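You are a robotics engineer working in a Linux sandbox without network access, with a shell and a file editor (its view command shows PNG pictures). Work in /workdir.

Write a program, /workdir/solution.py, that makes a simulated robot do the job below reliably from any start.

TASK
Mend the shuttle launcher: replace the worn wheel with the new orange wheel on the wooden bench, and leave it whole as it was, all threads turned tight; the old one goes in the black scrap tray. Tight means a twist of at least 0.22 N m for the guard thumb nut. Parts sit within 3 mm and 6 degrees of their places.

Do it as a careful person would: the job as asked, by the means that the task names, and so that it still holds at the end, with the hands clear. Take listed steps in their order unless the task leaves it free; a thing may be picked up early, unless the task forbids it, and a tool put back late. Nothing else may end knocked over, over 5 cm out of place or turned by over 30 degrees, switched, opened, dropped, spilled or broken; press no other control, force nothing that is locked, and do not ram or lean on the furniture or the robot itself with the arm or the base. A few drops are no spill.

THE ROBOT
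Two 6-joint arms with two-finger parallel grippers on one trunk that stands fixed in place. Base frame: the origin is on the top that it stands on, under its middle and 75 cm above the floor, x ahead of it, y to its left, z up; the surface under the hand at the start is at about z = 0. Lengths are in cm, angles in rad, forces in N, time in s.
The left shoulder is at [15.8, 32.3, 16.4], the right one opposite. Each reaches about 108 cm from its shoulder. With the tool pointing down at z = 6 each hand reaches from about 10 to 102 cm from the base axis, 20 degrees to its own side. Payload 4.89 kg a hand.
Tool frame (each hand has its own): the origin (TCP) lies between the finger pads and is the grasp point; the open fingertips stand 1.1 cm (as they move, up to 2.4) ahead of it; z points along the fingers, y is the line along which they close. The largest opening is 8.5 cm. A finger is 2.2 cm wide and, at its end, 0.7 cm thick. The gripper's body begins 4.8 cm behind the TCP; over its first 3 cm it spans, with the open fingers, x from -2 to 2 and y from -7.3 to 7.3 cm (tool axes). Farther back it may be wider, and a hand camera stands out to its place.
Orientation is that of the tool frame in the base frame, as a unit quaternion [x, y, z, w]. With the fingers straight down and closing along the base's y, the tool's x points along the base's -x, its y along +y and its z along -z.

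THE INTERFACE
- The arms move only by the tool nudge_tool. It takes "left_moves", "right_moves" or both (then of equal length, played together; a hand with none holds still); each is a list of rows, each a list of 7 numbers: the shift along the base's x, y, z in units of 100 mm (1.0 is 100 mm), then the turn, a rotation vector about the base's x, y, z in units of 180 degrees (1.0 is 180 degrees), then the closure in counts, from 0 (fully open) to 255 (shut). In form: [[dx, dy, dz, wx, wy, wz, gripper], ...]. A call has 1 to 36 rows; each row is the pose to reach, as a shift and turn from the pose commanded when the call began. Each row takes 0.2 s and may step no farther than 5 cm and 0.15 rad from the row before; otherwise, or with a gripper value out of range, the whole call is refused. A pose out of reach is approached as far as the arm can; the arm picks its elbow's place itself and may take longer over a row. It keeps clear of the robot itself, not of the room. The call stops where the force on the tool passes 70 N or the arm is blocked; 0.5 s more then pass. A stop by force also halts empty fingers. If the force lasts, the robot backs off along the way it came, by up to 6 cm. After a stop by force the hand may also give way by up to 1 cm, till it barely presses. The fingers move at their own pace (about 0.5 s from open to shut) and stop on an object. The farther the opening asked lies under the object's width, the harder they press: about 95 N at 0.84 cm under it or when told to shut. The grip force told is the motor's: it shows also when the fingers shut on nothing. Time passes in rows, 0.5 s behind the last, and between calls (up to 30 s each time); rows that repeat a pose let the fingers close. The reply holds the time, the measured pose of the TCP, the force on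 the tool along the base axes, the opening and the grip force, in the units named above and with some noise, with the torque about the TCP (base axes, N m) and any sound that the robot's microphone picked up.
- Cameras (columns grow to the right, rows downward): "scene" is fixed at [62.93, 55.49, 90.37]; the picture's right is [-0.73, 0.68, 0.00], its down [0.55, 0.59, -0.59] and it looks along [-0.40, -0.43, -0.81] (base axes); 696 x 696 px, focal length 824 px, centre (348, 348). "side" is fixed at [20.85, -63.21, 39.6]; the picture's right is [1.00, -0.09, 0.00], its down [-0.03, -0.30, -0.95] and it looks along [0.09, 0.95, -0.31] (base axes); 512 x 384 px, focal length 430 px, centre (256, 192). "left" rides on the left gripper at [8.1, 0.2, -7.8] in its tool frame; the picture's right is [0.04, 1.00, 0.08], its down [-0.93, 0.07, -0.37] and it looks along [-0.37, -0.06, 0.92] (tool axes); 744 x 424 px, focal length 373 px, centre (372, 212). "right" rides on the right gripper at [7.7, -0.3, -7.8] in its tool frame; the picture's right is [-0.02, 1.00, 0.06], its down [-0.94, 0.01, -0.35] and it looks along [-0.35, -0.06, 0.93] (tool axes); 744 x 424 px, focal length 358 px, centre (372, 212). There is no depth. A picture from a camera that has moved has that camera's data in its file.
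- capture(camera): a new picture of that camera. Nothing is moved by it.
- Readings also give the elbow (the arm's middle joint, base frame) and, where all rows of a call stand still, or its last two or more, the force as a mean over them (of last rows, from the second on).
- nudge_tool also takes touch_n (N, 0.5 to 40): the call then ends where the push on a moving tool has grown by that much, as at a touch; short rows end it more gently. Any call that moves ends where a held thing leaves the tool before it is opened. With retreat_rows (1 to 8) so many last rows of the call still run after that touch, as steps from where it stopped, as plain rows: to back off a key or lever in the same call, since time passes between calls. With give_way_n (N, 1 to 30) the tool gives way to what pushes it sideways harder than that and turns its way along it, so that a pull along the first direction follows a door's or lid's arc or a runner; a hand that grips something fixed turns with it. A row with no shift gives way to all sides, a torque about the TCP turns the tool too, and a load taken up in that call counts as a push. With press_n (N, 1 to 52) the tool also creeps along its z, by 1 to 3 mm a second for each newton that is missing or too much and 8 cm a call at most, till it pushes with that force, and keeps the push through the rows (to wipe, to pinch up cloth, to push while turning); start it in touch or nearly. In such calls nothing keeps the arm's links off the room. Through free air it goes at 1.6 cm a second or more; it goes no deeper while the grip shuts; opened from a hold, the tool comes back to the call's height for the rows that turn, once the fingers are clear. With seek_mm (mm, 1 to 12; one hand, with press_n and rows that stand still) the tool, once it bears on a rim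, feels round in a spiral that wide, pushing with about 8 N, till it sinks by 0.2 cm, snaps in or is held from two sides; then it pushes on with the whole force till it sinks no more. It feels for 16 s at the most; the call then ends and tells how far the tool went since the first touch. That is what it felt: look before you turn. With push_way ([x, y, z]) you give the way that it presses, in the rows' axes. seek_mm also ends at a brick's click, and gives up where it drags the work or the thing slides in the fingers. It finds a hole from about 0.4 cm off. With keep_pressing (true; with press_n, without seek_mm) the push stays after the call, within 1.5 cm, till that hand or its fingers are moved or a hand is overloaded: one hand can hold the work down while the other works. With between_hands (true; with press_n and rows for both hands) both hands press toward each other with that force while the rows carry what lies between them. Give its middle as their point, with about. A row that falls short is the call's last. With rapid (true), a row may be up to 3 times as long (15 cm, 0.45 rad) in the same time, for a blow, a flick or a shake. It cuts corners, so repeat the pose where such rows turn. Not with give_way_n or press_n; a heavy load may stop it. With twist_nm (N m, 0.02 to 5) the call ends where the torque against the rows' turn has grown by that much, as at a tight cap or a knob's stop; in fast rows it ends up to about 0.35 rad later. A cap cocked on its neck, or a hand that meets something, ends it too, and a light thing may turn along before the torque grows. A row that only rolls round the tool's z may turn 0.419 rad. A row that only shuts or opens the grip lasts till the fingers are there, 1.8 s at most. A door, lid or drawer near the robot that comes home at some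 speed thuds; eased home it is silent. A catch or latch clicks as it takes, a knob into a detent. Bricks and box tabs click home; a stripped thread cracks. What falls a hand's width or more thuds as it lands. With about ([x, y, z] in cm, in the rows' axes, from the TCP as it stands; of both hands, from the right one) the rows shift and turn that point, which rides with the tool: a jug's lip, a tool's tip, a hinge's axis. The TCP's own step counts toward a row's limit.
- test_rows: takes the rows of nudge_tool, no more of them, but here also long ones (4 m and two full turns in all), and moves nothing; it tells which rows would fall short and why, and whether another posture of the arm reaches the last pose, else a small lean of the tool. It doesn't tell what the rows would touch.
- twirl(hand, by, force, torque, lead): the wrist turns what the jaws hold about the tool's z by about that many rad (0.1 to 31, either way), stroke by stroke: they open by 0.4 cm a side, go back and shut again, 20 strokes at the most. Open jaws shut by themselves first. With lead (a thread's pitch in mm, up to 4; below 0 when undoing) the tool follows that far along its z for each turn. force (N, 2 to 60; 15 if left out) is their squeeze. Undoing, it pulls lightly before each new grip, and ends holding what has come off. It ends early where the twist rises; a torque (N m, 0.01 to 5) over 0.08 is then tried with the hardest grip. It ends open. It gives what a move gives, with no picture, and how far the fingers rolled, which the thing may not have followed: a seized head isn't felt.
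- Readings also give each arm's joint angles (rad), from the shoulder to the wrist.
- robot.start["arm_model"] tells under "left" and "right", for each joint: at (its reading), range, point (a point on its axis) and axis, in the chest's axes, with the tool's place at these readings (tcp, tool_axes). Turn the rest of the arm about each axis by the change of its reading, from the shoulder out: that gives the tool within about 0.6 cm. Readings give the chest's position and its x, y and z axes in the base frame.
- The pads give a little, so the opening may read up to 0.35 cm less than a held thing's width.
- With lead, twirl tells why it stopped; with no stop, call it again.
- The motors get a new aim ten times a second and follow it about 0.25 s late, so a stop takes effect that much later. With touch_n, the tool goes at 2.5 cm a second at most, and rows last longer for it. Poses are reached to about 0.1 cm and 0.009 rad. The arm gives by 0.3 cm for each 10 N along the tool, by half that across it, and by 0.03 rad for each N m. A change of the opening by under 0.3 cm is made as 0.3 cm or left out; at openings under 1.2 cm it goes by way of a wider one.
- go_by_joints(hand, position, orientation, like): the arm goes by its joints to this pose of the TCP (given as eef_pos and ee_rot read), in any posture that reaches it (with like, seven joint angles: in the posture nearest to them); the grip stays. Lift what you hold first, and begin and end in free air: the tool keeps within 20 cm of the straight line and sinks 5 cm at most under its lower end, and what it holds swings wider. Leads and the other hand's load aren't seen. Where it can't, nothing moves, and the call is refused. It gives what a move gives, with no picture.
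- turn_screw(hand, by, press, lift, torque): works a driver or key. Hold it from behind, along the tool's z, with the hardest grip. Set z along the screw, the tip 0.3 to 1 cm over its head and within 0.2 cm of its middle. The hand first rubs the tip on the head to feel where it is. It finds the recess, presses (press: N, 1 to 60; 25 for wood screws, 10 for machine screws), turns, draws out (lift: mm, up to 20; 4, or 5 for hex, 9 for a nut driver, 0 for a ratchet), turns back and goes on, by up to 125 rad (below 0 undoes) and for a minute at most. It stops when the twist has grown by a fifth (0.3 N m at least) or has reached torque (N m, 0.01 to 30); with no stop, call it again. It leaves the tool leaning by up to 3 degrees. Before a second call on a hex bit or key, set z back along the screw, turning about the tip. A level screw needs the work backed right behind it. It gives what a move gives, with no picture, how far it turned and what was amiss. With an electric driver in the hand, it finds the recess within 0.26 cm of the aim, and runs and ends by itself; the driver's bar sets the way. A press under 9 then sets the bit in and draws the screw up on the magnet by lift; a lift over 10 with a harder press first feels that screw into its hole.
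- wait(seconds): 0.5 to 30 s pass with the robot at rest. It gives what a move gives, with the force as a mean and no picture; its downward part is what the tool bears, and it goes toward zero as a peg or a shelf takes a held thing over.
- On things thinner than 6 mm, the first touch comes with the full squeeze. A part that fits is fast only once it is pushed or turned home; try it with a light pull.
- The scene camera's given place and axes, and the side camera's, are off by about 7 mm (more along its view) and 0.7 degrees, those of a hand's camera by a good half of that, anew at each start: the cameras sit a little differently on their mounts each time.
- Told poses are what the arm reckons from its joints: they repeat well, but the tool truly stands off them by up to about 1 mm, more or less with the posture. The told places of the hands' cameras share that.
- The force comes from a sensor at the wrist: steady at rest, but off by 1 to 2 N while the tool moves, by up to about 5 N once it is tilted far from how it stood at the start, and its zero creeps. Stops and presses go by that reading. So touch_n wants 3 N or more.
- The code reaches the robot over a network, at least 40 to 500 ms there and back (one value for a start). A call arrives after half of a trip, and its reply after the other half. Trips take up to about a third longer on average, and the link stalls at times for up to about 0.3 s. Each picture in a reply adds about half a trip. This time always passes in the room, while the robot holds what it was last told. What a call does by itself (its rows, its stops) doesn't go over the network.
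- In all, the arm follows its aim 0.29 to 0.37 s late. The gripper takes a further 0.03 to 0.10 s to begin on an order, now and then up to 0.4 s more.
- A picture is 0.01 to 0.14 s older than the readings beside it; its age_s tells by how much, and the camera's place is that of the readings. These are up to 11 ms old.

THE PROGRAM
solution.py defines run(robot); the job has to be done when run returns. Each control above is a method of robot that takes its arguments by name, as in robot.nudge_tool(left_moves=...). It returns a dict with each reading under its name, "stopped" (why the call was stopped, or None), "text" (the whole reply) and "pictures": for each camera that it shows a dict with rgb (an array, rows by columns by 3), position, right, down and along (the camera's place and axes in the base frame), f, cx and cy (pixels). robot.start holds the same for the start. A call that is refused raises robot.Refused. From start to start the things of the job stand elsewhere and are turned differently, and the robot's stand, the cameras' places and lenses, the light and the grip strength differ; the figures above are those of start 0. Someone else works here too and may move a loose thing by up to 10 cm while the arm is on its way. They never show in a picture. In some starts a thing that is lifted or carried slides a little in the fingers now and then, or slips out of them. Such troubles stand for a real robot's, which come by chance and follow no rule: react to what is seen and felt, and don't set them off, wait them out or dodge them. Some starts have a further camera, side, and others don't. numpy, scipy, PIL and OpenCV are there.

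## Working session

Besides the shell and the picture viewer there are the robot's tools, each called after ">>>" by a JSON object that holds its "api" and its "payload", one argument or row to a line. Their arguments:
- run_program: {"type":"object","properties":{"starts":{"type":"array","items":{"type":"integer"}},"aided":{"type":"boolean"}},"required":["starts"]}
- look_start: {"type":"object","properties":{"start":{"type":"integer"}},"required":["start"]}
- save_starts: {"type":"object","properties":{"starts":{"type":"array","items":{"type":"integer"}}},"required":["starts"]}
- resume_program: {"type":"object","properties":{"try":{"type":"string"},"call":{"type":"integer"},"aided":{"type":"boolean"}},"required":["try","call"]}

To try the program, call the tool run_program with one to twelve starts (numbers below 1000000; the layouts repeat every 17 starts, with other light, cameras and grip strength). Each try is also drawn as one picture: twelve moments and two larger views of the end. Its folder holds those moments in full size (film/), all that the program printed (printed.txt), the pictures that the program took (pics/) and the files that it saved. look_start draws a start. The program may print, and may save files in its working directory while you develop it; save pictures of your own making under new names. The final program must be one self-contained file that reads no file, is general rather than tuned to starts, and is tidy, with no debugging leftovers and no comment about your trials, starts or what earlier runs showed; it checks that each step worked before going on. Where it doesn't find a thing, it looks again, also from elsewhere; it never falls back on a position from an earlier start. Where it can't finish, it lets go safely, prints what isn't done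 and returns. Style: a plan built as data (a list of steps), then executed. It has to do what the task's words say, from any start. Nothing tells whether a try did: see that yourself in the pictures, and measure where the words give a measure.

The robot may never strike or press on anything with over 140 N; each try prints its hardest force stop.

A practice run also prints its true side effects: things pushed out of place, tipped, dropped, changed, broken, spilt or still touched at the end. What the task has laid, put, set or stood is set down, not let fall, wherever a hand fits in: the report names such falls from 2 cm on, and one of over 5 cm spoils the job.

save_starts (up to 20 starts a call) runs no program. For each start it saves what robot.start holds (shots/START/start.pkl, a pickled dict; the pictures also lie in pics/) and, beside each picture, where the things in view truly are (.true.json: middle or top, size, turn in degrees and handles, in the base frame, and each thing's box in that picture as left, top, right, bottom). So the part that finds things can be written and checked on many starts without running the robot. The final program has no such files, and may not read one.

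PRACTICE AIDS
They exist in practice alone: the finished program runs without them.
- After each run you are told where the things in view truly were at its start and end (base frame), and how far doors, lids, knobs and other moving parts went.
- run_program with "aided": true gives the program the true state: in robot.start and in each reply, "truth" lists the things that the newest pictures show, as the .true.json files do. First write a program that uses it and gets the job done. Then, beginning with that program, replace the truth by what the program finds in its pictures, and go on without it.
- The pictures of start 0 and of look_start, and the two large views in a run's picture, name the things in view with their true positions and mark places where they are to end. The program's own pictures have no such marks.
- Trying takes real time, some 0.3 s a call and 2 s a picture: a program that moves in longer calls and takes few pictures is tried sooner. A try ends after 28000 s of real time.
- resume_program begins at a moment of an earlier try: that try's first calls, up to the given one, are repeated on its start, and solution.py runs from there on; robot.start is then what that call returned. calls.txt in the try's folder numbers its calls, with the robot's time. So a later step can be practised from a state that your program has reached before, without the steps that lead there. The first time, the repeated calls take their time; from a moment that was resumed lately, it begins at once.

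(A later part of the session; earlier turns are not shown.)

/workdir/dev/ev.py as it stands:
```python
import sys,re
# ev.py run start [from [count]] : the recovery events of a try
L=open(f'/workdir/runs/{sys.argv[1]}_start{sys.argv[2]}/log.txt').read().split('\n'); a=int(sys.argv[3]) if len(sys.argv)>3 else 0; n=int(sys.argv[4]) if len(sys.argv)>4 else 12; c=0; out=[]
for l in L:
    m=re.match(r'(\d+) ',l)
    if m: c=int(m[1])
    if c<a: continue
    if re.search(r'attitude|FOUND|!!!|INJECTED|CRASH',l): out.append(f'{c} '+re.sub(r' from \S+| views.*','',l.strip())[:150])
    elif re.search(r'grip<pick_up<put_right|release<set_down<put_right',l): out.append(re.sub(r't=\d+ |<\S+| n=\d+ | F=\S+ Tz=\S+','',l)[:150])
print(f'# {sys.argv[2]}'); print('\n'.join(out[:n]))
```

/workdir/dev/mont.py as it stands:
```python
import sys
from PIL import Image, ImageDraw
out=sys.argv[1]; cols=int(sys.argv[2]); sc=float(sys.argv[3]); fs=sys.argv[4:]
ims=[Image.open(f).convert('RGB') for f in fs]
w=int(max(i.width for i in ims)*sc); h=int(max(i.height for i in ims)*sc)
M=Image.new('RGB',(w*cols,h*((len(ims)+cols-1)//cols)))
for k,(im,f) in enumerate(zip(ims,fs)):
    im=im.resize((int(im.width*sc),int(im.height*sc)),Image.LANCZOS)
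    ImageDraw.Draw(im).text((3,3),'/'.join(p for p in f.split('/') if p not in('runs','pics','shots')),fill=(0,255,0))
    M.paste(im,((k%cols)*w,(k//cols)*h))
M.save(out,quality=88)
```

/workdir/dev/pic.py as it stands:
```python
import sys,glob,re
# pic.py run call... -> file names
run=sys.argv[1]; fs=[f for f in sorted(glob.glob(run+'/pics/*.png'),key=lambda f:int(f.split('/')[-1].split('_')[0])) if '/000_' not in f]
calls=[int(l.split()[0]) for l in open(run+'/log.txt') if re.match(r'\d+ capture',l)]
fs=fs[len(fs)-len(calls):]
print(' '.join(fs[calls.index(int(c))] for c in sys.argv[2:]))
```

>>> {"api": "run_program", "payload": {
  "starts": [36,37,41,42,50,52,56,57,60,62,63,66],
  "aided": true
}}

```text
start 36: the program ran to its end; ended at 2614 s after 1690 calls; force stops 0; side effects: launcher nut on the floor; launcher worn was dropped, not set down; picture: runs/028_start36/film.png
truly, at the start (base frame, cm): wheel guard middle [25.6, 35.7, 10.6], turned -85.0 degrees; orange wheel middle [25.1, 41.1, 4.6], turned -85.0 degrees; wheel flange middle [25.1, 41.1, 6.7], turned -85.0 degrees; orange wheel middle [23.5, 7.6, 1.6], turned -23.0 degrees; wheel flange middle [26.0, 30.3, 6.7], turned -85.0 degrees; spindle cap middle [25.1, 41.1, 8.0], turned -85.0 degrees; guard thumb nut middle [24.5, 48.5, 10.8], turned -85.0 degrees; spindle cap middle [26.0, 30.3, 8.0], turned -85.0 degrees; guard thumb nut middle [26.6, 22.8, 10.8], turned -85.0 degrees; worn wheel middle [26.0, 30.3, 4.6], turned -85.0 degrees; black scrap tray top [20.9, 62.0, 0.3], turned -98.0 degrees; spool cap middle [39.4, -4.6, 0.6], turned 129.0 degrees; hand wheel middle [44.8, -10.2, 1.3], turned 80.0 degrees; thread spool middle [28.8, -0.5, 2.6], turned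 131.0 degrees; leaflet middle [60.6, 26.0, 12.2], turned -96.0 degrees; bronze ring middle [36.0, -14.5, 0.2], turned 129.0 degrees
truly, at the end (base frame, cm): wheel guard middle [45.5, 34.6, 1.2], turned -77.0 degrees; orange wheel middle [25.1, 41.0, 4.6], turned -85.0 degrees; wheel flange middle [25.1, 41.0, 6.7], turned -85.0 degrees; orange wheel middle [23.5, 7.6, 1.6], turned -23.0 degrees; wheel flange middle [41.0, 15.0, 0.2], turned -85.0 degrees; spindle cap middle [25.1, 41.1, 8.0], turned -85.0 degrees; guard thumb nut middle [12.5, 22.0, -73.7], turned 72.0 degrees; spindle cap middle [12.5, 16.5, 0.7], turned -75.0 degrees; guard thumb nut middle [33.5, 13.6, 0.6], turned -38.0 degrees; worn wheel middle [17.1, 51.3, 4.2], turned -120.0 degrees; black scrap tray top [21.0, 62.3, 0.3], turned -99.0 degrees; thread spool middle [28.8, -0.5, 2.6], turned 131.0 degrees; spool cap middle [39.4, -4.6, 0.6], turned 129.0 degrees; scrap tray middle [21.0, 62.3, 1.3], turned -99.0 degrees; leaflet middle [61.2, 26.1, 12.3], turned -95.0 degrees
take off guard: the guard slipped out of the fingers
scrap worn wheel: the worn wheel slipped out of the fingers
scrap worn wheel: the left hand fell short (stopped in row 13 (left hand): the arm was blocked (hand on something outside); the commanded pose is now the measured one)
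scrap worn wheel: the left hand fell short (stopped in row 13 (left hand): the arm was blocked (hand on something outside); the commanded pose is now the measured one)
scrap worn wheel: the left hand fell short (stopped in row 9 (left hand): the arm was blocked (hand on something outside); the commanded pose is now the measured one)
scrap worn wheel: cannot find the worn wheel
scrap worn wheel: the left hand fell short (out of reach)
scrap worn wheel: the left hand fell short (out of reach)
scrap worn wheel: cannot find the worn wheel
Not done: scrap worn wheel, fit new wheel, fit flange, fit cap, press home cap, fit guard, screw on right nut, screw on left nut, stand clear

start 37: the program ran to its end; ended at 877 s after 383 calls; force stops 0; side effects: none; picture: runs/028_start37/film.png
truly, at the start (base frame, cm): wheel guard middle [27.3, 39.9, 11.1], turned -90.0 degrees; orange wheel middle [39.8, 6.5, 1.7], turned -17.0 degrees; wheel flange middle [27.3, 45.5, 7.1], turned -90.0 degrees; orange wheel middle [27.2, 34.3, 4.9], turned -90.0 degrees; wheel flange middle [27.2, 34.3, 7.1], turned -90.0 degrees; spindle cap middle [27.3, 45.5, 8.3], turned -90.0 degrees; guard thumb nut middle [27.4, 53.2, 11.3], turned -90.0 degrees; spindle cap middle [27.2, 34.3, 8.3], turned -90.0 degrees; guard thumb nut middle [27.2, 26.5, 11.3], turned -90.0 degrees; worn wheel middle [27.3, 45.5, 4.9], turned -90.0 degrees; black scrap tray top [25.2, 67.2, 0.3], turned -75.0 degrees; leaflet middle [59.9, 29.1, 12.9], turned -82.0 degrees; thread spool middle [27.8, 0.9, 2.5], turned 113.0 degrees; spool cap middle [34.4, 0.3, 0.7], turned 90.0 degrees; hand wheel middle [44.8, -5.0, 1.5], turned 76.0 degrees; bronze ring middle [32.6, -7.5, 0.4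], turned 97.0 degrees
truly, at the end (base frame, cm): wheel guard middle [27.3, 40.0, 11.1], turned 89.0 degrees; orange wheel middle [27.3, 45.5, 4.9], turned -57.0 degrees; wheel flange middle [27.4, 45.5, 7.1], turned -91.0 degrees; orange wheel middle [27.2, 34.3, 4.9], turned -90.0 degrees; wheel flange middle [27.2, 34.3, 7.1], turned -90.0 degrees; spindle cap middle [27.3, 45.5, 8.3], turned -90.0 degrees; guard thumb nut middle [41.0, 60.1, 0.7], turned -72.0 degrees; spindle cap middle [27.2, 34.3, 8.3], turned -90.0 degrees; guard thumb nut middle [32.5, 0.9, 1.2], turned 76.0 degrees; worn wheel middle [25.1, 67.2, 2.1], turned -71.0 degrees; black scrap tray top [25.2, 67.2, 0.3], turned -75.0 degrees; scrap tray middle [25.2, 67.2, 1.2], turned -75.0 degrees; leaflet middle [59.9, 29.1, 12.9], turned -82.0 degrees; spool cap middle [34.7, 0.1, 0.7], turned 90.0 degrees
take off guard: the guard slipped out of the fingers
screw on right nut: the right nut slipped out of the fingers
screw on right nut: the fingers met something above the right nut
screw on right nut: the fingers met something above the right nut
screw on right nut: the fingers met something above the right nut
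screw on right nut: the fingers met something above the right nut
screw on right nut: the fingers met something above the right nut
screw on right nut: the fingers met something above the right nut
screw on right nut: the fingers met something above the right nut
Not done: screw on right nut, screw on left nut, stand clear

start 41: the program ran to its end; ended at 1029 s after 475 calls; force stops 1, the hardest at 70 N; side effects: none; picture: runs/028_start41/film.png
truly, at the start (base frame, cm): wheel guard middle [29.2, 40.8, 11.1], turned -93.0 degrees; orange wheel middle [29.4, 46.4, 4.8], turned -93.0 degrees; wheel flange middle [29.4, 46.4, 7.0], turned -93.0 degrees; orange wheel middle [28.8, 13.2, 1.6], turned 85.0 degrees; wheel flange middle [28.9, 35.2, 7.0], turned -93.0 degrees; guard thumb nut middle [29.8, 54.2, 11.2], turned -93.0 degrees; guard thumb nut middle [28.5, 27.4, 11.2], turned -93.0 degrees; worn wheel middle [28.9, 35.2, 4.8], turned -93.0 degrees; black scrap tray top [29.9, 66.4, 0.2], turned -77.0 degrees; hand wheel middle [43.3, -0.1, 1.4], turned 41.0 degrees; cork chuck middle [44.7, -13.9, 1.1], turned 52.0 degrees; leaflet middle [62.1, -28.9, 13.0], turned -93.0 degrees; scrap tray middle [29.9, 66.4, 1.1], turned -77.0 degrees; spool cap middle [32.3, 4.9, 0.5], turned 45.0 degrees; bronze ring middle [33.3, -9.2, 0.2], turned 78.0 degrees; thread spool middle [27.3, 0.9, 2.7], turned 101.0 degrees
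truly, at the end (base frame, cm): wheel guard middle [29.2, 40.7, 11.0], turned 87.0 degrees; orange wheel middle [29.4, 46.4, 4.8], turned -93.0 degrees; wheel flange middle [29.4, 46.4, 7.0], turned -93.0 degrees; orange wheel middle [28.9, 35.2, 4.8], turned 74.0 degrees; wheel flange middle [28.8, 35.1, 7.0], turned 27.0 degrees; guard thumb nut middle [29.8, 54.2, 11.2], turned 26.0 degrees; guard thumb nut middle [28.5, 27.4, 11.2], turned 156.0 degrees; worn wheel middle [29.8, 66.4, 2.0], turned -122.0 degrees; black scrap tray top [29.9, 66.4, 0.2], turned -77.0 degrees; bronze ring middle [33.3, -9.2, 0.2], turned 78.0 degrees; thread spool middle [27.3, 0.9, 2.7], turned 101.0 degrees; spool seat middle [26.8, -6.3, 0.3], turned 77.0 degrees; cork chuck middle [44.7, -13.9, 1.1], turned 52.0 degrees; hand wheel middle [43.3, -0.1, 1.4], turned 41.0 degrees; spool cap middle [32.3, 4.9, 0.5], turned 45.0 degrees; leaflet middle [62.1, -28.9, 13.0], turned -93.0 degrees
unscrew right nut: the right nut slipped out of the fingers
unscrew left nut: the left nut slipped out of the fingers
scrap worn wheel: the worn wheel slipped out of the fingers
fit new wheel: the fingers did not close on the new wheel
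fit guard: the guard slipped out of the fingers
screw on right nut: the right nut slipped out of the fingers
The launcher is mended.

start 42: the program ran to its end; ended at 1213 s after 472 calls; force stops 0; side effects: launcher worn was dropped, not set down; picture: runs/028_start42/film.png
truly, at the start (base frame, cm): wheel guard middle [25.9, 30.9, 11.5], turned -93.0 degrees; orange wheel middle [6.0, 20.5, 1.7], turned -131.0 degrees; wheel flange middle [26.2, 36.6, 7.3], turned -93.0 degrees; orange wheel middle [25.6, 25.1, 5.0], turned -93.0 degrees; wheel flange middle [25.6, 25.1, 7.3], turned -93.0 degrees; spindle cap middle [26.2, 36.6, 8.6], turned -93.0 degrees; guard thumb nut middle [26.7, 44.7, 11.6], turned -93.0 degrees; spindle cap middle [25.6, 25.1, 8.6], turned -93.0 degrees; guard thumb nut middle [25.2, 17.1, 11.6], turned -93.0 degrees; worn wheel middle [26.2, 36.6, 5.0], turned -93.0 degrees; black scrap tray top [25.0, 58.4, 0.3], turned -105.0 degrees; hand wheel middle [41.5, -11.9, 1.3], turned 35.0 degrees; leaflet middle [59.8, 31.9, 12.2], turned -95.0 degrees; spool cap middle [34.8, -5.5, 0.7], turned 138.0 degrees; thread spool middle [28.2, -4.8, 2.8], turned 96.0 degrees; scrap tray middle [25.0, 58.4, 1.3], turned -105.0 degrees
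truly, at the end (base frame, cm): wheel guard middle [25.9, 30.8, 11.5], turned 87.0 degrees; orange wheel middle [26.2, 36.6, 5.0], turned -141.0 degrees; wheel flange middle [26.3, 36.7, 7.3], turned -157.0 degrees; orange wheel middle [25.6, 25.1, 5.0], turned -93.0 degrees; wheel flange middle [25.6, 25.1, 7.3], turned -93.0 degrees; spindle cap middle [26.2, 36.6, 8.6], turned -113.0 degrees; guard thumb nut middle [26.7, 44.7, 11.6], turned -50.0 degrees; spindle cap middle [25.6, 25.1, 8.6], turned -93.0 degrees; guard thumb nut middle [25.2, 17.1, 11.6], turned -97.0 degrees; worn wheel middle [25.0, 58.4, 2.1], turned -65.0 degrees; black scrap tray top [25.0, 58.4, 0.3], turned -105.0 degrees; thread spool middle [28.2, -4.8, 2.8], turned 96.0 degrees; bronze ring middle [30.1, -13.1, 0.3], turned 121.0 degrees; spool cap middle [34.8, -5.5, 0.7], turned 138.0 degrees; hand wheel middle [41.5, -11.9, 1.3], turned 35.0 degrees; cork chuck middle [40.8, -24.0, 1.3], turned 94.0 degrees
take off guard: the guard slipped out of the fingers
take off flange: the flange slipped out of the fingers
scrap worn wheel: the worn wheel slipped out of the fingers
fit flange: the fingers met something above the flange
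fit guard: the guard slipped out of the fingers
screw on right nut: the right nut slipped out of the fingers
The launcher is mended.

start 50: the program ran to its end; ended at 922 s after 356 calls; force stops 0; side effects: launcher cap on the floor; stitcher seat was pushed out of place; stitcher ring was pushed out of place; picture: runs/028_start50/film.png
truly, at the start (base frame, cm): wheel guard middle [27.0, 16.6, 10.9], turned -93.0 degrees; orange wheel middle [27.3, 22.3, 4.5], turned -93.0 degrees; wheel flange middle [27.3, 22.3, 6.8], turned -93.0 degrees; orange wheel middle [18.5, -5.9, 1.3], turned 155.0 degrees; wheel flange middle [26.7, 10.9, 6.8], turned -93.0 degrees; guard thumb nut middle [27.8, 30.2, 11.0], turned -93.0 degrees; spindle cap middle [26.7, 10.9, 8.1], turned -93.0 degrees; guard thumb nut middle [26.3, 3.0, 11.0], turned -93.0 degrees; worn wheel middle [26.7, 10.9, 4.5], turned -93.0 degrees; black scrap tray top [26.8, 43.9, -0.1], turned -110.0 degrees; leaflet middle [52.4, 13.0, 13.6], turned -80.0 degrees; spool cap middle [32.7, -19.7, 0.2], turned 67.0 degrees; thread spool middle [24.3, -20.6, 2.3], turned 75.0 degrees; scrap tray middle [26.8, 43.9, 1.0], turned -110.0 degrees
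truly, at the end (base frame, cm): wheel guard middle [9.5, 15.1, 0.9], turned -73.0 degrees; orange wheel middle [27.3, 22.3, 4.5], turned -93.0 degrees; wheel flange middle [27.3, 22.3, 6.8], turned -93.0 degrees; orange wheel middle [26.7, 11.0, 4.5], turned 175.0 degrees; wheel flange middle [26.8, 11.0, 6.8], turned -62.0 degrees; spindle cap middle [27.3, 22.3, 8.1], turned -93.0 degrees; guard thumb nut middle [13.9, 24.0, 0.3], turned -119.0 degrees; spindle cap middle [-76.9, 31.8, -74.3], turned 26.0 degrees; guard thumb nut middle [30.5, -7.5, 0.3], turned 25.0 degrees; worn wheel middle [26.8, 43.9, 1.7], turned 47.0 degrees; black scrap tray top [26.8, 43.9, -0.1], turned -110.0 degrees; bronze ring middle [22.2, -35.2, -0.1], turned 87.0 degrees; spool seat middle [17.5, -35.1, 0.0], turned 105.0 degrees; thread spool middle [24.3, -20.6, 2.3], turned 75.0 degrees; spool cap middle [32.7, -19.7, 0.2], turned 67.0 degrees; leaflet middle [55.1, -56.1, 13.6], turned -107.0 degrees
fit cap: the cap slipped out of the fingers
fit cap: the fingers did not close on the cap
fit cap: the fingers did not close on the cap
fit cap: the fingers did not close on the cap
fit cap: the fingers met something above the cap
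fit cap: the right hand fell short (stopped in row 1 (right hand): the held thing left the tool; the commanded pose is now the measured one)
fit cap: the fingers did not close on the cap
fit cap: the fingers met something above the cap
Not done: fit cap, press home cap, fit guard, screw on right nut, screw on left nut, stand clear

start 52: the program ran to its end; ended at 234 s after 121 calls; force stops 5, the hardest at 85 N; side effects: none; picture: runs/028_start52/film.png
truly, at the start (base frame, cm): wheel guard middle [25.7, 43.5, 10.6], turned -89.0 degrees; wheel flange middle [25.6, 49.1, 6.5], turned -89.0 degrees; orange wheel middle [25.8, 37.9, 4.3], turned -89.0 degrees; wheel flange middle [25.8, 37.9, 6.5], turned -89.0 degrees; spindle cap middle [25.6, 49.1, 7.8], turned -89.0 degrees; guard thumb nut middle [25.5, 56.9, 10.7], turned -89.0 degrees; spindle cap middle [25.8, 37.9, 7.8], turned -89.0 degrees; guard thumb nut middle [26.0, 30.1, 10.7], turned -89.0 degrees; worn wheel middle [25.6, 49.1, 4.3], turned -89.0 degrees; black scrap tray top [24.2, 70.0, -0.3], turned -90.0 degrees; hand wheel middle [42.6, 1.0, 0.8], turned 129.0 degrees; leaflet middle [56.2, 32.6, 12.9], turned -74.0 degrees; bronze ring middle [35.1, -5.7, -0.2], turned 110.0 degrees; cork chuck middle [45.2, -15.4, 0.8], turned 67.0 degrees; spool seat middle [25.2, -4.8, -0.1], turned 64.0 degrees
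truly, at the end (base frame, cm): wheel guard middle [25.7, 43.5, 10.6], turned -89.0 degrees; orange wheel middle [20.6, 22.9, 1.2], turned -36.0 degrees; wheel flange middle [25.6, 49.1, 6.5], turned -89.0 degrees; orange wheel middle [25.8, 37.9, 4.3], turned -89.0 degrees; wheel flange middle [25.8, 37.9, 6.5], turned -89.0 degrees; spindle cap middle [25.6, 49.1, 7.8], turned -89.0 degrees; guard thumb nut middle [25.5, 56.9, 10.7], turned -89.0 degrees; spindle cap middle [25.8, 37.9, 7.8], turned -89.0 degrees; guard thumb nut middle [26.0, 30.1, 11.4], turned -85.0 degrees; worn wheel middle [25.6, 49.1, 4.3], turned -89.0 degrees; black scrap tray top [24.2, 70.0, -0.3], turned -90.0 degrees; thread spool middle [28.0, 8.9, 2.2], turned 96.0 degrees; leaflet middle [56.2, 32.6, 12.9], turned -74.0 degrees; hand wheel middle [42.6, 1.0, 0.8], turned 129.0 degrees; spool seat middle [25.2, -4.8, -0.1], turned 64.0 degrees; scrap tray middle [24.2, 70.0, 0.7], turned -90.0 degrees
unscrew right nut: the right nut slipped out of the fingers
unscrew right nut: the right nut slipped out of the fingers
unscrew right nut: the right hand fell short (stopped in row 3 (right hand): the force on the tool passed its limit at 73 N (the readings are from after the stop); the commanded pose is now the measured one)
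unscrew right nut: the right hand fell short (stopped in row 3 (right hand): the force on the tool passed its limit at 72 N (the readings are from after the stop); the commanded pose is now the measured one)
unscrew right nut: the right nut slipped out of the fingers
unscrew right nut: the right nut slipped out of the fingers
unscrew right nut: the right hand fell short (stopped in row 3 (right hand): the force on the tool passed its limit at 84 N (the readings are from after the stop); the commanded pose is now the measured one)
unscrew right nut: the right hand fell short (stopped in row 3 (right hand): the force on the tool passed its limit at 70 N (the readings are from after the stop); the commanded pose is now the measured one)
recover: the right nut slipped out of the fingers
Not done: unscrew right nut, unscrew left nut, take off guard, take off cap, take off flange, scrap worn wheel, fit new wheel, fit flange, fit cap, press home cap, fit guard, screw on right nut, screw on left nut, stand clear

start 56: the program ran to its end; ended at 792 s after 310 calls; force stops 0; side effects: none; picture: runs/028_start56/film.png
truly, at the start (base frame, cm): wheel guard middle [23.8, 38.2, 10.8], turned -93.0 degrees; orange wheel middle [9.2, 17.2, 1.6], turned 147.0 degrees; wheel flange middle [24.1, 43.7, 6.8], turned -93.0 degrees; orange wheel middle [23.5, 32.7, 4.7], turned -93.0 degrees; wheel flange middle [23.5, 32.7, 6.8], turned -93.0 degrees; guard thumb nut middle [24.5, 51.3, 11.0], turned -93.0 degrees; guard thumb nut middle [23.1, 25.1, 11.0], turned -93.0 degrees; worn wheel middle [24.1, 43.7, 4.7], turned -93.0 degrees; black scrap tray top [23.5, 65.1, 0.2], turned -75.0 degrees; hand wheel middle [37.5, -2.0, 1.4], turned 65.0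 degrees; spool cap middle [29.6, 0.8, 0.6], turned 110.0 degrees; thread spool middle [24.1, 5.3, 2.4], turned 32.0 degrees; leaflet middle [49.4, 32.6, 12.2], turned -82.0 degrees; bronze ring middle [27.3, -12.7, 0.2], turned 126.0 degrees; spool seat middle [20.5, -11.5, 0.4], turned 68.0 degrees; cork chuck middle [40.1, -20.4, 1.2], turned 39.0 degrees
truly, at the end (base frame, cm): 
take off guard: the guard slipped out of the fingers
take off guard: the fingers did not close on the guard
take off guard: the fingers did not close on the guard
take off guard: the fingers did not close on the guard
take off guard: the fingers did not close on the guard
take off guard: the fingers did not close on the guard
take off guard: the fingers did not close on the guard
take off guard: the fingers did not close on the guard
Not done: take off guard, take off cap, take off flange, scrap worn wheel, fit new wheel, fit flange, fit cap, press home cap, fit guard, screw on right nut, screw on left nut, stand clear

start 57: the program ran to its end; ended at 1723 s after 617 calls; force stops 0; side effects: none; picture: runs/028_start57/film.png
truly, at the start (base frame, cm): wheel guard middle [23.3, 9.1, 11.4], turned -92.0 degrees; orange wheel middle [23.5, 15.0, 4.8], turned -92.0 degrees; wheel flange middle [23.5, 15.0, 7.1], turned -92.0 degrees; orange wheel middle [22.9, -15.1, 1.5], turned -48.0 degrees; wheel flange middle [23.1, 3.2, 7.1], turned -92.0 degrees; guard thumb nut middle [23.8, 23.1, 11.5], turned -92.0 degrees; guard thumb nut middle [22.8, -4.9, 11.5], turned -92.0 degrees; worn wheel middle [23.1, 3.2, 4.8], turned -92.0 degrees; black scrap tray top [26.0, 35.6, 0.0], turned -79.0 degrees; light switch rocker middle [74.0, 57.4, 43.9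], turned to 7.0 degrees (shut -7.0, open 7.0); leaflet middle [51.7, 10.8, 13.8], turned -85.0 degrees
truly, at the end (base frame, cm): wheel guard middle [35.5, -2.0, 2.1], turned -95.0 degrees; orange wheel middle [23.5, 15.0, 4.8], turned -92.0 degrees; wheel flange middle [23.5, 15.0, 7.1], turned -92.0 degrees; orange wheel middle [22.9, -15.1, 1.5], turned -48.0 degrees; wheel flange middle [23.2, 3.3, 7.1], turned -91.0 degrees; spindle cap middle [23.5, 15.0, 8.5], turned -92.0 degrees; guard thumb nut middle [9.5, 19.6, 0.4], turned -133.0 degrees; spindle cap middle [23.1, 3.2, 8.5], turned -92.0 degrees; guard thumb nut middle [36.6, -0.3, 0.4], turned -16.0 degrees; worn wheel middle [23.2, 3.3, 4.8], turned -91.0 degrees; black scrap tray top [26.0, 35.6, 0.0], turned -79.0 degrees; scrap tray middle [26.0, 35.6, 1.0], turned -79.0 degrees; leaflet middle [51.7, 10.8, 13.8], turned -85.0 degrees; thread spool middle [24.0, -27.4, 2.3], turned 64.0 degrees; spool cap middle [31.8, -29.0, 0.4], turned 61.0 degrees; light switch rocker middle [74.0, 57.4, 43.9], turned to 7.0 degrees (shut -7.0, open 7.0)
truly, parts that move: light switch rocker turns from -7 (shut) to 7 (open) degrees: 7 at the start, 7 to 7 on the way, 7 at the end
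take off guard: the guard slipped out of the fingers
take off guard: the fingers met something above the guard
take off guard: cannot find the guard
take off guard: cannot find the guard
take off guard: cannot find the guard
take off guard: cannot find the guard
take off guard: cannot find the guard
take off guard: cannot find the guard
Not done: take off guard, take off cap, take off flange, scrap worn wheel, fit new wheel, fit flange, fit cap, press home cap, fit guard, screw on right nut, screw on left nut, stand clear

start 60: the program ran to its end; ended at 1381 s after 585 calls; force stops 0; side effects: none; picture: runs/028_start60/film.png
truly, at the start (base frame, cm): wheel guard middle [23.4, 40.4, 10.9], turned -85.0 degrees; orange wheel middle [22.9, 46.1, 4.5], turned -85.0 degrees; orange wheel middle [3.3, 19.2, 1.3], turned -11.0 degrees; guard thumb nut middle [22.2, 54.0, 11.1], turned -85.0 degrees; guard thumb nut middle [24.6, 26.8, 11.1], turned -85.0 degrees; worn wheel middle [23.9, 34.7, 4.5], turned -85.0 degrees; black scrap tray top [22.5, 67.6, -0.2], turned -73.0 degrees; thread spool middle [27.8, 6.7, 2.4], turned 137.0 degrees; leaflet middle [54.5, 39.5, 12.9], turned -98.0 degrees; hand wheel middle [43.3, 1.9, 1.0], turned 144.0 degrees; spool cap middle [33.2, 8.5, 0.2], turned 103.0 degrees; bronze ring middle [32.1, -3.2, -0.2], turned 137.0 degrees; spool seat middle [26.4, -5.3, -0.1], turned 71.0 degrees; cork chuck middle [40.8, -17.3, 0.8], turned 71.0 degrees
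truly, at the end (base frame, cm): wheel guard middle [23.3, 40.4, 10.9], turned -85.0 degrees; orange wheel middle [22.9, 46.1, 4.5], turned -85.0 degrees; orange wheel middle [23.9, 34.7, 4.5], turned -51.0 degrees; guard thumb nut middle [22.2, 54.0, 11.1], turned -86.0 degrees; guard thumb nut middle [24.6, 26.8, 11.1], turned -130.0 degrees; worn wheel middle [22.7, 67.6, 1.7], turned 170.0 degrees; black scrap tray top [22.6, 67.7, -0.2], turned -73.0 degrees; cork chuck middle [40.8, -17.3, 0.8], turned 71.0 degrees; spool seat middle [26.4, -5.3, -0.1], turned 71.0 degrees; bronze ring middle [32.1, -3.2, -0.2], turned 137.0 degrees; thread spool middle [27.8, 6.7, 2.4], turned 137.0 degrees; hand wheel middle [43.3, 1.9, 1.0], turned 144.0 degrees; leaflet middle [62.3, -26.2, 12.9], turned -79.0 degrees; spool cap middle [33.2, 8.5, 0.2], turned 103.0 degrees
take off guard: the guard slipped out of the fingers
take off flange: the flange slipped out of the fingers
scrap worn wheel: the worn wheel slipped out of the fingers
screw on right nut: the right nut slipped out of the fingers
The launcher is mended.

start 62: the program ran to its end; ended at 1365 s after 576 calls; force stops 0; side effects: none; picture: runs/028_start62/film.png
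truly, at the start (base frame, cm): wheel guard middle [23.3, 38.8, 10.8], turned -92.0 degrees; orange wheel middle [23.6, 44.6, 4.3], turned -92.0 degrees; wheel flange middle [23.6, 44.6, 6.5], turned -92.0 degrees; orange wheel middle [21.5, 11.6, 0.9], turned -68.0 degrees; wheel flange middle [23.1, 32.9, 6.5], turned -92.0 degrees; guard thumb nut middle [23.9, 52.8, 11.0], turned -92.0 degrees; guard thumb nut middle [22.7, 24.8, 11.0], turned -92.0 degrees; worn wheel middle [23.1, 32.9, 4.3], turned -92.0 degrees; black scrap tray top [22.8, 64.9, -0.6], turned -89.0 degrees; leaflet middle [47.9, 34.3, 11.6], turned -110.0 degrees; spool cap middle [30.7, 0.8, -0.2], turned 63.0 degrees; hand wheel middle [38.5, -8.1, 0.6], turned 126.0 degrees; thread spool middle [21.0, 1.8, 1.9], turned 87.0 degrees; light switch rocker middle [74.3, 86.7, 43.4], turned to 7.0 degrees (shut -7.0, open 7.0); scrap tray middle [22.8, 64.9, 0.4], turned -89.0 degrees; bronze ring middle [27.1, -7.4, -0.5], turned 91.0 degrees
truly, at the end (base frame, cm): wheel guard middle [23.3, 38.8, 10.8], turned -92.0 degrees; orange wheel middle [23.6, 44.6, 4.3], turned -92.0 degrees; wheel flange middle [23.6, 44.6, 6.5], turned -92.0 degrees; orange wheel middle [23.1, 32.9, 4.3], turned -98.0 degrees; wheel flange middle [23.1, 33.0, 6.5], turned 78.0 degrees; spindle cap middle [23.6, 44.6, 7.9], turned -92.0 degrees; guard thumb nut middle [23.9, 52.8, 11.0], turned -70.0 degrees; guard thumb nut middle [22.7, 24.8, 11.0], turned -177.0 degrees; worn wheel middle [22.8, 64.8, 1.3], turned -22.0 degrees; black scrap tray top [22.8, 64.9, -0.6], turned -89.0 degrees; hand wheel middle [38.5, -8.1, 0.6], turned 126.0 degrees; bronze ring middle [27.1, -7.4, -0.5], turned 91.0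 degrees; cork chuck middle [38.0, -23.9, 0.5], turned 136.0 degrees; spool seat middle [19.7, -9.7, -0.4], turned 83.0 degrees; leaflet middle [51.8, -32.4, 11.6], turned -97.0 degrees; thread spool middle [21.0, 1.8, 1.9], turned 87.0 degrees
truly, parts that move: light switch rocker turns from -7 (shut) to 7 (open) degrees: 7 at the start, 7 to 7 on the way, 7 at the end
fit cap: the cap slipped out of the fingers
The launcher is mended.

start 63: the program ran to its end; ended at 934 s after 389 calls; force stops 0; side effects: none; picture: runs/028_start63/film.png
truly, at the start (base frame, cm): wheel guard middle [23.4, 12.4, 11.4], turned -86.0 degrees; orange wheel middle [24.8, -12.3, 1.6], turned -133.0 degrees; wheel flange middle [23.0, 18.2, 7.2], turned -86.0 degrees; orange wheel middle [23.8, 6.6, 4.9], turned -86.0 degrees; wheel flange middle [23.8, 6.6, 7.2], turned -86.0 degrees; spindle cap middle [23.0, 18.2, 8.5], turned -86.0 degrees; guard thumb nut middle [22.4, 26.2, 11.5], turned -86.0 degrees; spindle cap middle [23.8, 6.6, 8.5], turned -86.0 degrees; guard thumb nut middle [24.4, -1.4, 11.5], turned -86.0 degrees; worn wheel middle [23.0, 18.2, 4.9], turned -86.0 degrees; black scrap tray top [23.6, 39.3, 0.2], turned -95.0 degrees; light switch rocker middle [68.6, 65.8, 44.0], turned to 7.0 degrees (shut -7.0, open 7.0); leaflet middle [46.0, 16.0, 12.3], turned -96.0 degrees; spool cap middle [33.9, -20.8, 0.5], turned 145.0 degrees
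truly, at the end (base frame, cm): 
truly, parts that move: light switch rocker turns from -7 (shut) to 7 (open) degrees: 7 at the start, 7 to 7 on the way, 7 at the end
fingers
screw on right nut: the right nut slipped out of the fingers
screw on right nut: the right nut met something on its way down
screw on right nut: the right hand fell short (stopped in row 4 (right hand): the arm was blocked (hand on something outside); the commanded pose is now the measured one)
screw on right nut: the right hand fell short (stopped in row 3 (right hand): the arm was blocked (hand on something outside); the commanded pose is now the measured one)
screw on right nut: the right hand fell short (stopped in row 4 (right hand): the arm was blocked (hand on something outside); the commanded pose is now the measured one)
screw on right nut: the right hand fell short (stopped in row 4 (right hand): the arm was blocked (hand on something outside); the commanded pose is now the measured one)
screw on right nut: the right hand fell short (stopped in row 5 (right hand): the arm was blocked (hand on something outside); the commanded pose is now the measured one)
screw on right nut: the right hand fell short (stopped in row 6 (right hand): the arm was blocked (hand on something outside); the commanded pose is now the measured one)
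recover: the right hand fell short (stopped in row 4 (right hand): the arm was blocked (hand on something outside); the commanded pose is now the measured one)
recover: the right hand fell short (stopped in row 5 (right hand): the arm was blocked (hand on something outside); the commanded pose is now the measured one)
recover: the right hand fell short (stopped in row 4 (right hand): the arm was blocked (hand on something outside); the commanded pose is now the measured one)
recover: the right hand fell short (stopped in row 4 (right hand): the arm was blocked (hand on something outside); the commanded pose is now the measured one)
recover: the right hand fell short (stopped in row 4 (right hand): the arm was blocked (hand on something outside); the commanded pose is now the measured one)
recover: the right hand fell short (stopped in row 4 (right hand): the arm was blocked (hand on something outside); the commanded pose is now the measured one)
recover: the right hand fell short (stopped in row 4 (right hand): the arm was blocked (hand on something outside); the commanded pose is now the measured one)
recover: the right hand fell short (stopped in row 4 (right hand): the arm was blocked (hand on something outside); the commanded pose is now the measured one)
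Not done: screw on right nut, screw on left nut, stand clear

start 66: the program ran to its end; ended at 1019 s after 403 calls; force stops 0; side effects: none; picture: runs/028_start66/film.png
truly, at the start (base frame, cm): wheel guard middle [29.8, 32.0, 11.1], turned -94.0 degrees; orange wheel middle [30.2, 37.8, 4.6], turned -94.0 degrees; wheel flange middle [30.2, 37.8, 6.9], turned -94.0 degrees; orange wheel middle [22.8, 8.1, 1.3], turned -152.0 degrees; wheel flange middle [29.4, 26.2, 6.9], turned -94.0 degrees; spindle cap middle [30.2, 37.8, 8.2], turned -94.0 degrees; guard thumb nut middle [30.7, 45.9, 11.3], turned -94.0 degrees; spindle cap middle [29.4, 26.2, 8.2], turned -94.0 degrees; guard thumb nut middle [28.9, 18.1, 11.3], turned -94.0 degrees; worn wheel middle [29.4, 26.2, 4.6], turned -94.0 degrees; black scrap tray top [28.8, 58.5, -0.1], turned -110.0 degrees; thread spool middle [28.2, -4.5, 2.3], turned 97.0 degrees; spool cap middle [38.3, -4.6, 0.3], turned 135.0 degrees; leaflet middle [52.1, 24.7, 12.5], turned -107.0 degrees; bronze ring middle [31.7, -11.0, -0.1], turned 115.0 degrees; hand wheel middle [38.7, -17.4, 1.0], turned 94.0 degrees
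truly, at the end (base frame, cm): wheel guard middle [29.8, 32.0, 11.1], turned -94.0 degrees; orange wheel middle [30.2, 37.8, 4.6], turned -94.0 degrees; wheel flange middle [30.2, 37.8, 6.9], turned -94.0 degrees; orange wheel middle [29.4, 26.2, 4.6], turned -152.0 degrees; wheel flange middle [29.4, 26.2, 6.9], turned -85.0 degrees; spindle cap middle [30.2, 37.8, 8.2], turned -94.0 degrees; guard thumb nut middle [30.7, 45.9, 11.3], turned 26.0 degrees; spindle cap middle [29.4, 26.2, 8.2], turned -56.0 degrees; guard thumb nut middle [28.9, 18.1, 11.3], turned -165.0 degrees; worn wheel middle [28.8, 58.5, 1.7], turned -114.0 degrees; black scrap tray top [28.8, 58.5, -0.1], turned -110.0 degrees; thread spool middle [28.2, -4.5, 2.3], turned 97.0 degrees; bronze ring middle [31.7, -11.0, -0.1], turned 115.0 degrees; hand wheel middle [38.7, -17.4, 1.0], turned 94.0 degrees; spool seat middle [23.0, -18.3, 0.0], turned 74.0 degrees; spool cap middle [38.3, -4.6, 0.3], turned 135.0 degrees
take off guard: the guard slipped out of the fingers
fit cap: the cap slipped out of the fingers
The launcher is mended.
```

```bash
cd /workdir && c() { sed 's/_nu2<//; s/ t=[0-9]*//; s/ Tz=[^ ]*//; s/ yaw [^ ]*//' | cut -c1-${1:-170}; }; echo 36; awk '/=== unscrew left/,/=== take off guard/' runs/028_start36/log.txt | tail -8 | c; echo 52; grep -m1 -B5 -A22 "INJECTED" runs/028_start52/log.txt | grep -v "capture\|look_at\|  fit" | c; grep -A7 -m1 FOUND runs/028_start52/log.txt | c;  grep -B5 '!!!' runs/028_start52/log.txt | sed -n 8,13p | c
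```

```text
36
144 R rise<unscrew n=2  p=24.50,48.57,15.77 a=99.9,-29.7 F=-1.2,0.3,-0.7 w=2.81/90 [left nut off -0.00,0.03,-0.05 tilt 0] 
145 R travel<set_down n=10  p=45.45,48.02,15.77 a=70.1,-29.8 F=-0.4,0.7,-0.7 w=2.81/91 [left nut off 0.05,0.08,-0.05 tilt 0] 
146 R set_down<unscrew n=5  p=45.52,48.01,5.71 a=70.1,-29.8 F=-0.5,1.1,-0.7 w=2.81/90 [left nut off -0.02,0.09,-0.09 tilt 0] 
147 R set_down<unscrew n=9 touch_n=6 p=45.52,48.01,1.43 a=70.1,-29.8 F=-0.7,1.3,-1.0 w=2.81/90 [left nut off -0.02,-0.01,-0.01 tilt 0] 
148 R feel_down<set_down n=12 touch_n=4 p=45.50,48.01,0.12 a=70.1,-30.5 F=0.2,1.4,0.0 w=2.81/90 [left nut off -0.00,0.09,0.01 tilt 0] stopped in row 10: TOUCH
149 R release<set_down n=1  p=45.50,48.01,0.13 a=70.1,-30.5 F=-0.4,1.2,-0.7 w=4.23/0  
150 R rise<set_down n=8  p=45.48,47.99,15.78 a=70.1,-30.5 F=-0.5,1.2,-1.3 w=4.23/0  
=== take off guard after call 150 real 283 cpu 11
52
52 R roll_to<stroke n=17  p=25.97,30.04,11.00 a=229.7,-0.1 F=-0.1,-0.1,0.0 w=2.87/48  
53 R holds_fast<unscrew n=3  p=25.98,30.04,11.50 a=229.5,0.0 F=0.1,-0.2,-0.0 w=2.87/48  
54 R grip<unscrew n=1  p=25.98,30.03,11.49 a=229.5,-0.1 F=0.0,-0.1,-0.1 w=2.87/48  
55 R unscrew n=3 touch_n=12 p=25.97,30.04,12.01 a=229.5,-0.1 F=0.1,-0.1,-0.1 w=2.87/48  
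56 R loose<unscrew n=23  p=25.99,30.04,12.01 a=62.4,-0.1 F=-0.2,-0.0,0.2 w=3.36/0 [right nut off 0.01,0.06,-1.10 tilt 0] 
   INJECTED DROP right nut
57 R unscrew n=4  p=25.97,30.05,12.20 a=62.4,-0.1 F=-0.8,-0.3,4.3 w=0.0/39 [right nut off 0.03,0.05,-1.29 tilt 0] 
!!! unscrew right nut: the right nut slipped out of the fingers
58 R release<recover n=1  p=25.98,30.05,12.23 a=62.4,-0.0 F=-0.4,-0.9,5.6 w=1.39/0  
59 R rise<recover n=2  p=25.98,30.01,15.75 a=62.4,-0.0 F=0.4,-0.3,0.4 w=1.39/0  
   attitude black from 25.97,30.05,10.38 middle 26.08,29.95,11.81 axis 0.48,0.12,0.87 match 0.74 views 4 cpu 1
   FOUND right nut 25.96,30.09,10.63 lean 0 [right nut off 0.04,0.01,0.03 tilt 0]
68 R travel<reach_round n=5  p=25.95,30.09,15.86 a=-0.1,5.0 F=0.3,-0.6,0.6 w=4.61/0  
69 R feel_down<reach_round n=25 touch_n=4 p=25.98,30.07,10.92 a=-0.1,5.0 F=0.1,-0.5,0.8 w=4.61/0  
70 R grip<pick_up n=1  p=25.98,30.06,10.95 a=-0.0,5.0 F=0.1,-0.7,1.4 w=2.93/49  
71 R pick_up<put_right n=7  p=25.99,30.06,10.97 a=-0.1,5.0 F=5.1,9.6,-36.8 w=2.93/48 [right nut off 0.01,0.04,0.03 tilt 0] 
72 R rise<pick_up n=3  p=26.02,30.07,17.69 a=-0.1,4.9 F=0.0,-0.7,0.3 w=0.0/38 [right nut off -0.02,0.03,-6.79 tilt 0] stopped in row 3: the held thing left the tool
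!!! unscrew right nut: the right nut slipped out of the fingers
   FOUND right nut 25.96,30.09,10.63 lean 0 [right nut off 0.04,0.01,0.03 tilt 0]
68 R travel<reach_round n=5  p=25.95,30.09,15.86 a=-0.1,5.0 F=0.3,-0.6,0.6 w=4.61/0  
69 R feel_down<reach_round n=25 touch_n=4 p=25.98,30.07,10.92 a=-0.1,5.0 F=0.1,-0.5,0.8 w=4.61/0  
70 R grip<pick_up n=1  p=25.98,30.06,10.95 a=-0.0,5.0 F=0.1,-0.7,1.4 w=2.93/49  
71 R pick_up<put_right n=7  p=25.99,30.06,10.97 a=-0.1,5.0 F=5.1,9.6,-36.8 w=2.93/48 [right nut off 0.01,0.04,0.03 tilt 0] 
72 R rise<pick_up n=3  p=26.02,30.07,17.69 a=-0.1,4.9 F=0.0,-0.7,0.3 w=0.0/38 [right nut off -0.02,0.03,-6.79 tilt 0] stopped in row 3: the held thing left the tool
!!! unscrew right nut: the right nut slipped out of the fingers
73 R travel<look_at n=3  p=31.43,30.06,15.88 a=-0.2,14.9 F=0.2,-0.4,0.7 w=8.47/0  
68 R travel<reach_round n=5  p=25.95,30.09,15.86 a=-0.1,5.0 F=0.3,-0.6,0.6 w=4.61/0  
69 R feel_down<reach_round n=25 touch_n=4 p=25.98,30.07,10.92 a=-0.1,5.0 F=0.1,-0.5,0.8 w=4.61/0  
70 R grip<pick_up n=1  p=25.98,30.06,10.95 a=-0.0,5.0 F=0.1,-0.7,1.4 w=2.93/49  
71 R pick_up<put_right n=7  p=25.99,30.06,10.97 a=-0.1,5.0 F=5.1,9.6,-36.8 w=2.93/48 [right nut off 0.01,0.04,0.03 tilt 0] 
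72 R rise<pick_up n=3  p=26.02,30.07,17.69 a=-0.1,4.9 F=0.0,-0.7,0.3 w=0.0/38 [right nut off -0.02,0.03,-6.79 tilt 0] stopped in row 3: the held thing left the tool
!!! unscrew right nut: the right nut slipped out of the fingers
```

```bash
cd /workdir && c() { sed 's/_nu2<//; s/ t=[0-9]*//; s/ Tz=[^ ]*//; s/ yaw [^ ]*//' | cut -c1-${1:-170}; }; python3 dev/ev.py 028 63 0 11; grep -m1 -B6 -A4 "met something on its" runs/028_start63/log.txt | c; python3 dev/ev.py 028 56 0 5;  python3 dev/ev.py 028 57 0 9; python3 dev/ev.py 028 50 0 9
```

```text
# 63
145 INJECTED DROP worn wheel
146 !!! scrap worn wheel: the worn wheel slipped out of the fingers
156 attitude steel middle 22.54,19.26,9.93 axis -0.20,0.46,0.87 match 0.89
156 FOUND worn wheel 22.95,18.33,8.14 lean 30 [worn wheel off 0.02,-0.07,-0.05 yaw -84.0 tilt 31]
175 attitude steel middle 4.97,-13.29,2.04 axis -0.04,-0.00,1.00 match 0.87
177 FOUND worn wheel 5.05,-13.36,-0.36 lean 0 [worn wheel off 0.05,-0.04,0.11 yaw 54.0 tilt 0]
199 attitude steel middle 23.57,39.53,2.33 axis -0.03,0.02,1.00 match 0.80
201 FOUND worn wheel 23.63,39.48,-0.36 lean 0 [worn wheel off 0.07,-0.08,0.51 yaw 24.0 tilt 0]
211 INJECTED DROP new wheel
212 !!! fit new wheel: the new wheel slipped out of the fingers
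234 attitude orange middle 10.51,13.24,0.81 axis 0.02,-0.02,1.00 match 0.91
351 R feel_down<reach_round n=27 touch_n=4 p=11.76,11.84,0.07 a=125.2,-15.2 F=-0.9,-0.4,-0.2 w=4.69/0  
352 R grip<pick_up n=1  p=11.76,11.84,0.10 a=125.2,-15.1 F=-1.1,-0.3,-0.2 w=3.04/64  
353 R rise<pick_up n=9  p=11.77,11.82,16.69 a=125.3,-15.0 F=-0.9,-0.8,-0.9 w=3.04/64 [right nut off -0.37,0.48,0.70 tilt 90] 
354 R travel<set_down n=25  p=50.08,-12.02,16.77 a=-30.0,55.1 F=-2.8,0.3,-2.2 w=3.04/64 [right nut off -0.18,0.02,0.41 tilt 20] 
355 R set_down<put_right n=5  p=50.23,-11.93,5.87 a=-30.0,54.5 F=-1.9,0.4,-2.3 w=3.04/64 [right nut off -0.13,0.03,0.42 tilt 21] the right forearm leant on something, up 
356 R set_down<put_right n=10 touch_n=6 p=50.40,-11.89,4.89 a=-29.9,54.0 F=-2.5,0.6,-2.7 w=3.04/64 [right nut off -0.10,0.09,0.40 tilt 21] the right forearm leant on some
!!! screw on right nut: the right nut met something on its way down
357 R rise<recover n=6  p=50.31,-11.86,16.77 a=-30.0,54.1 F=-2.8,0.3,-2.5 w=3.04/64 [right nut off -0.11,0.06,0.42 tilt 21] hardest press of base, trunk or arm so far: 60
358 R travel<set_down n=4  p=51.74,-14.10,16.98 a=-29.9,54.8 F=-2.1,0.4,-2.6 w=3.04/64 [right nut off -0.14,0.10,0.41 tilt 20] the right wrist leant on something, up to 4
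359 R back_off<travel n=1  p=50.25,-11.88,16.72 a=-29.9,54.5 F=-2.5,-0.2,-2.3 w=3.04/64 [right nut off -0.15,0.08,0.37 tilt 21] hardest press of base, trunk or arm so far
!!! screw on right nut: the right hand fell short (stopped in row 4 (right hand): the arm was blocked (hand on something outside); the commanded pose is now the measured 
# 56
199 INJECTED DROP guard
200 !!! take off guard: the guard slipped out of the fingers
220 attitude yellow middle 37.15,29.94,2.31 axis 0.07,0.00,1.00 match 0.96
220 FOUND guard 37.17,29.95,1.97 lean 0
224 !!! take off guard: the fingers did not close on the guard
# 57
123 INJECTED DROP guard
124 !!! take off guard: the guard slipped out of the fingers
132 attitude yellow middle 33.92,-1.91,1.88 axis -0.93,0.09,0.36 match 0.51
132 attitude yellow middle 33.89,-2.21,1.92 axis -0.93,0.11,0.36 match 0.51
146 attitude yellow middle 34.11,-1.81,1.59 axis -0.93,0.11,0.36 match 0.47
146 attitude yellow middle 34.14,-1.89,1.44 axis -0.93,0.10,0.36 match 0.47
203 attitude yellow middle 33.99,-1.78,1.59 axis -0.93,0.10,0.36 match 0.50
203 attitude yellow middle 34.68,-1.79,0.87 axis 0.93,-0.06,0.36 match 0.50
213 attitude yellow middle 34.16,-2.14,1.28 axis -0.93,0.09,0.36 match 0.68
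# 50
198 INJECTED DROP cap
199 !!! fit cap: the cap slipped out of the fingers
209 attitude red middle 25.47,7.21,4.12 axis 0.09,-0.98,0.19 match 0.34
209 attitude red middle 25.58,7.20,4.29 axis 0.09,-0.98,0.18 match 0.34
223 attitude red middle 24.50,19.29,0.94 axis -0.71,-0.70,0.08 match 0.39
223 attitude red middle 24.48,19.29,0.91 axis -0.72,-0.69,0.07 match 0.39
233 attitude red middle 27.42,14.43,3.21 axis -0.22,-0.93,0.30 match 0.39
243 attitude red middle 28.98,14.39,3.35 axis -0.66,-0.68,-0.33 match 0.39
243 attitude red middle 28.03,7.31,3.72 axis 0.03,-1.00,0.08 match 0.39
```

```bash
cd /workdir && c() { sed 's/_nu2<//; s/ t=[0-9]*//; s/ Tz=[^ ]*//; s/ yaw [^ ]*//; s/ touch_n=4//; s/stopped in row//' | cut -c1-${1:-170}; }; awk '/=== screw on right/,0' runs/028_start37/log.txt | grep "FOUND\|feel_down<reach" | sed -n 2,7p | c; awk '/=== fit cap/,0' runs/028_start50/log.txt | grep "FOUND\|feel_down<reach\|grip<" | sed -n 3,12p | c; n=$(awk '/=== screw on right/,0' runs/028_start37/log.txt | grep -m1 -B3 FOUND | grep capture | tail -1 | cut -d' ' -f1); m=$(awk '/=== fit cap/,0' runs/028_start50/log.txt | grep -m1 -B5 FOUND | grep capture | tail -1 | cut -d' ' -f1); python3 dev/mont.py v/a.jpg 2 0.75 $(python3 dev/pic.py runs/028_start37 $n) $(python3 dev/pic.py runs/028_start50 $m) $(python3 dev/pic.py runs/028_start56 220) $(python3 dev/pic.py runs/028_start57 132)
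```

```text
   FOUND right nut 28.27,41.51,11.78 lean 80 [right nut off 13.45,18.61,-11.21 tilt 0]
309 R feel_down<reach_round n=28 p=26.68,41.51,12.20 a=0.1,-5.2 F=0.3,-0.2,1.8 w=4.59/1   24: TOUCH
   FOUND right nut 28.35,41.58,11.88 lean 96 [right nut off 13.39,18.46,-11.10 tilt 0]
321 R feel_down<reach_round n=29 p=26.79,41.76,12.19 a=-10.1,-5.2 F=0.4,0.6,1.9 w=4.59/0   24: TOUCH
   FOUND right nut 28.33,39.52,11.96 lean 96 [right nut off 13.40,20.55,-11.19 tilt 0]
333 R feel_down<reach_round n=29 p=26.75,39.60,12.24 a=179.8,25.1 F=1.0,0.3,1.2 w=4.59/0   24: TOUCH
   FOUND cap 30.51,-30.97,0.93 lean 180 [cap off -107.41,62.77,-74.37 tilt 90]
257 R feel_down<reach_round n=29 p=31.26,-31.03,10.50 a=-5.3,34.9 F=1.4,-0.9,-0.9 w=4.0/0  
258 R feel_down<reach_round n=29 p=31.22,-31.00,4.77 a=-4.8,34.9 F=0.2,-1.9,-0.2 w=4.0/0  
259 R feel_down<reach_round n=28 p=31.30,-31.04,-0.58 a=-4.8,34.9 F=0.6,0.4,0.6 w=4.0/0   28: TOUCH
261 R grip<pick_up n=1  p=31.29,-31.03,-0.26 a=-4.8,34.9 F=0.5,-0.4,-0.4 w=0.0/39  
   FOUND cap 27.42,-30.95,0.85 lean 180 [cap off -104.32,62.75,-74.29 tilt 90]
273 R feel_down<reach_round n=29 p=28.10,-30.67,10.54 a=20.0,35.2 F=0.9,-0.5,-1.1 w=4.03/0  
274 R feel_down<reach_round n=29 p=28.15,-30.67,4.71 a=20.0,35.2 F=1.6,0.4,-0.1 w=4.03/0  
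275 R feel_down<reach_round n=28 p=28.14,-30.73,-0.57 a=20.0,35.2 F=0.9,0.2,-0.6 w=4.03/0   28: TOUCH
277 R grip<pick_up n=1  p=28.12,-30.70,-0.27 a=20.0,34.5 F=0.3,-0.1,-0.4 w=0.0/35  
```

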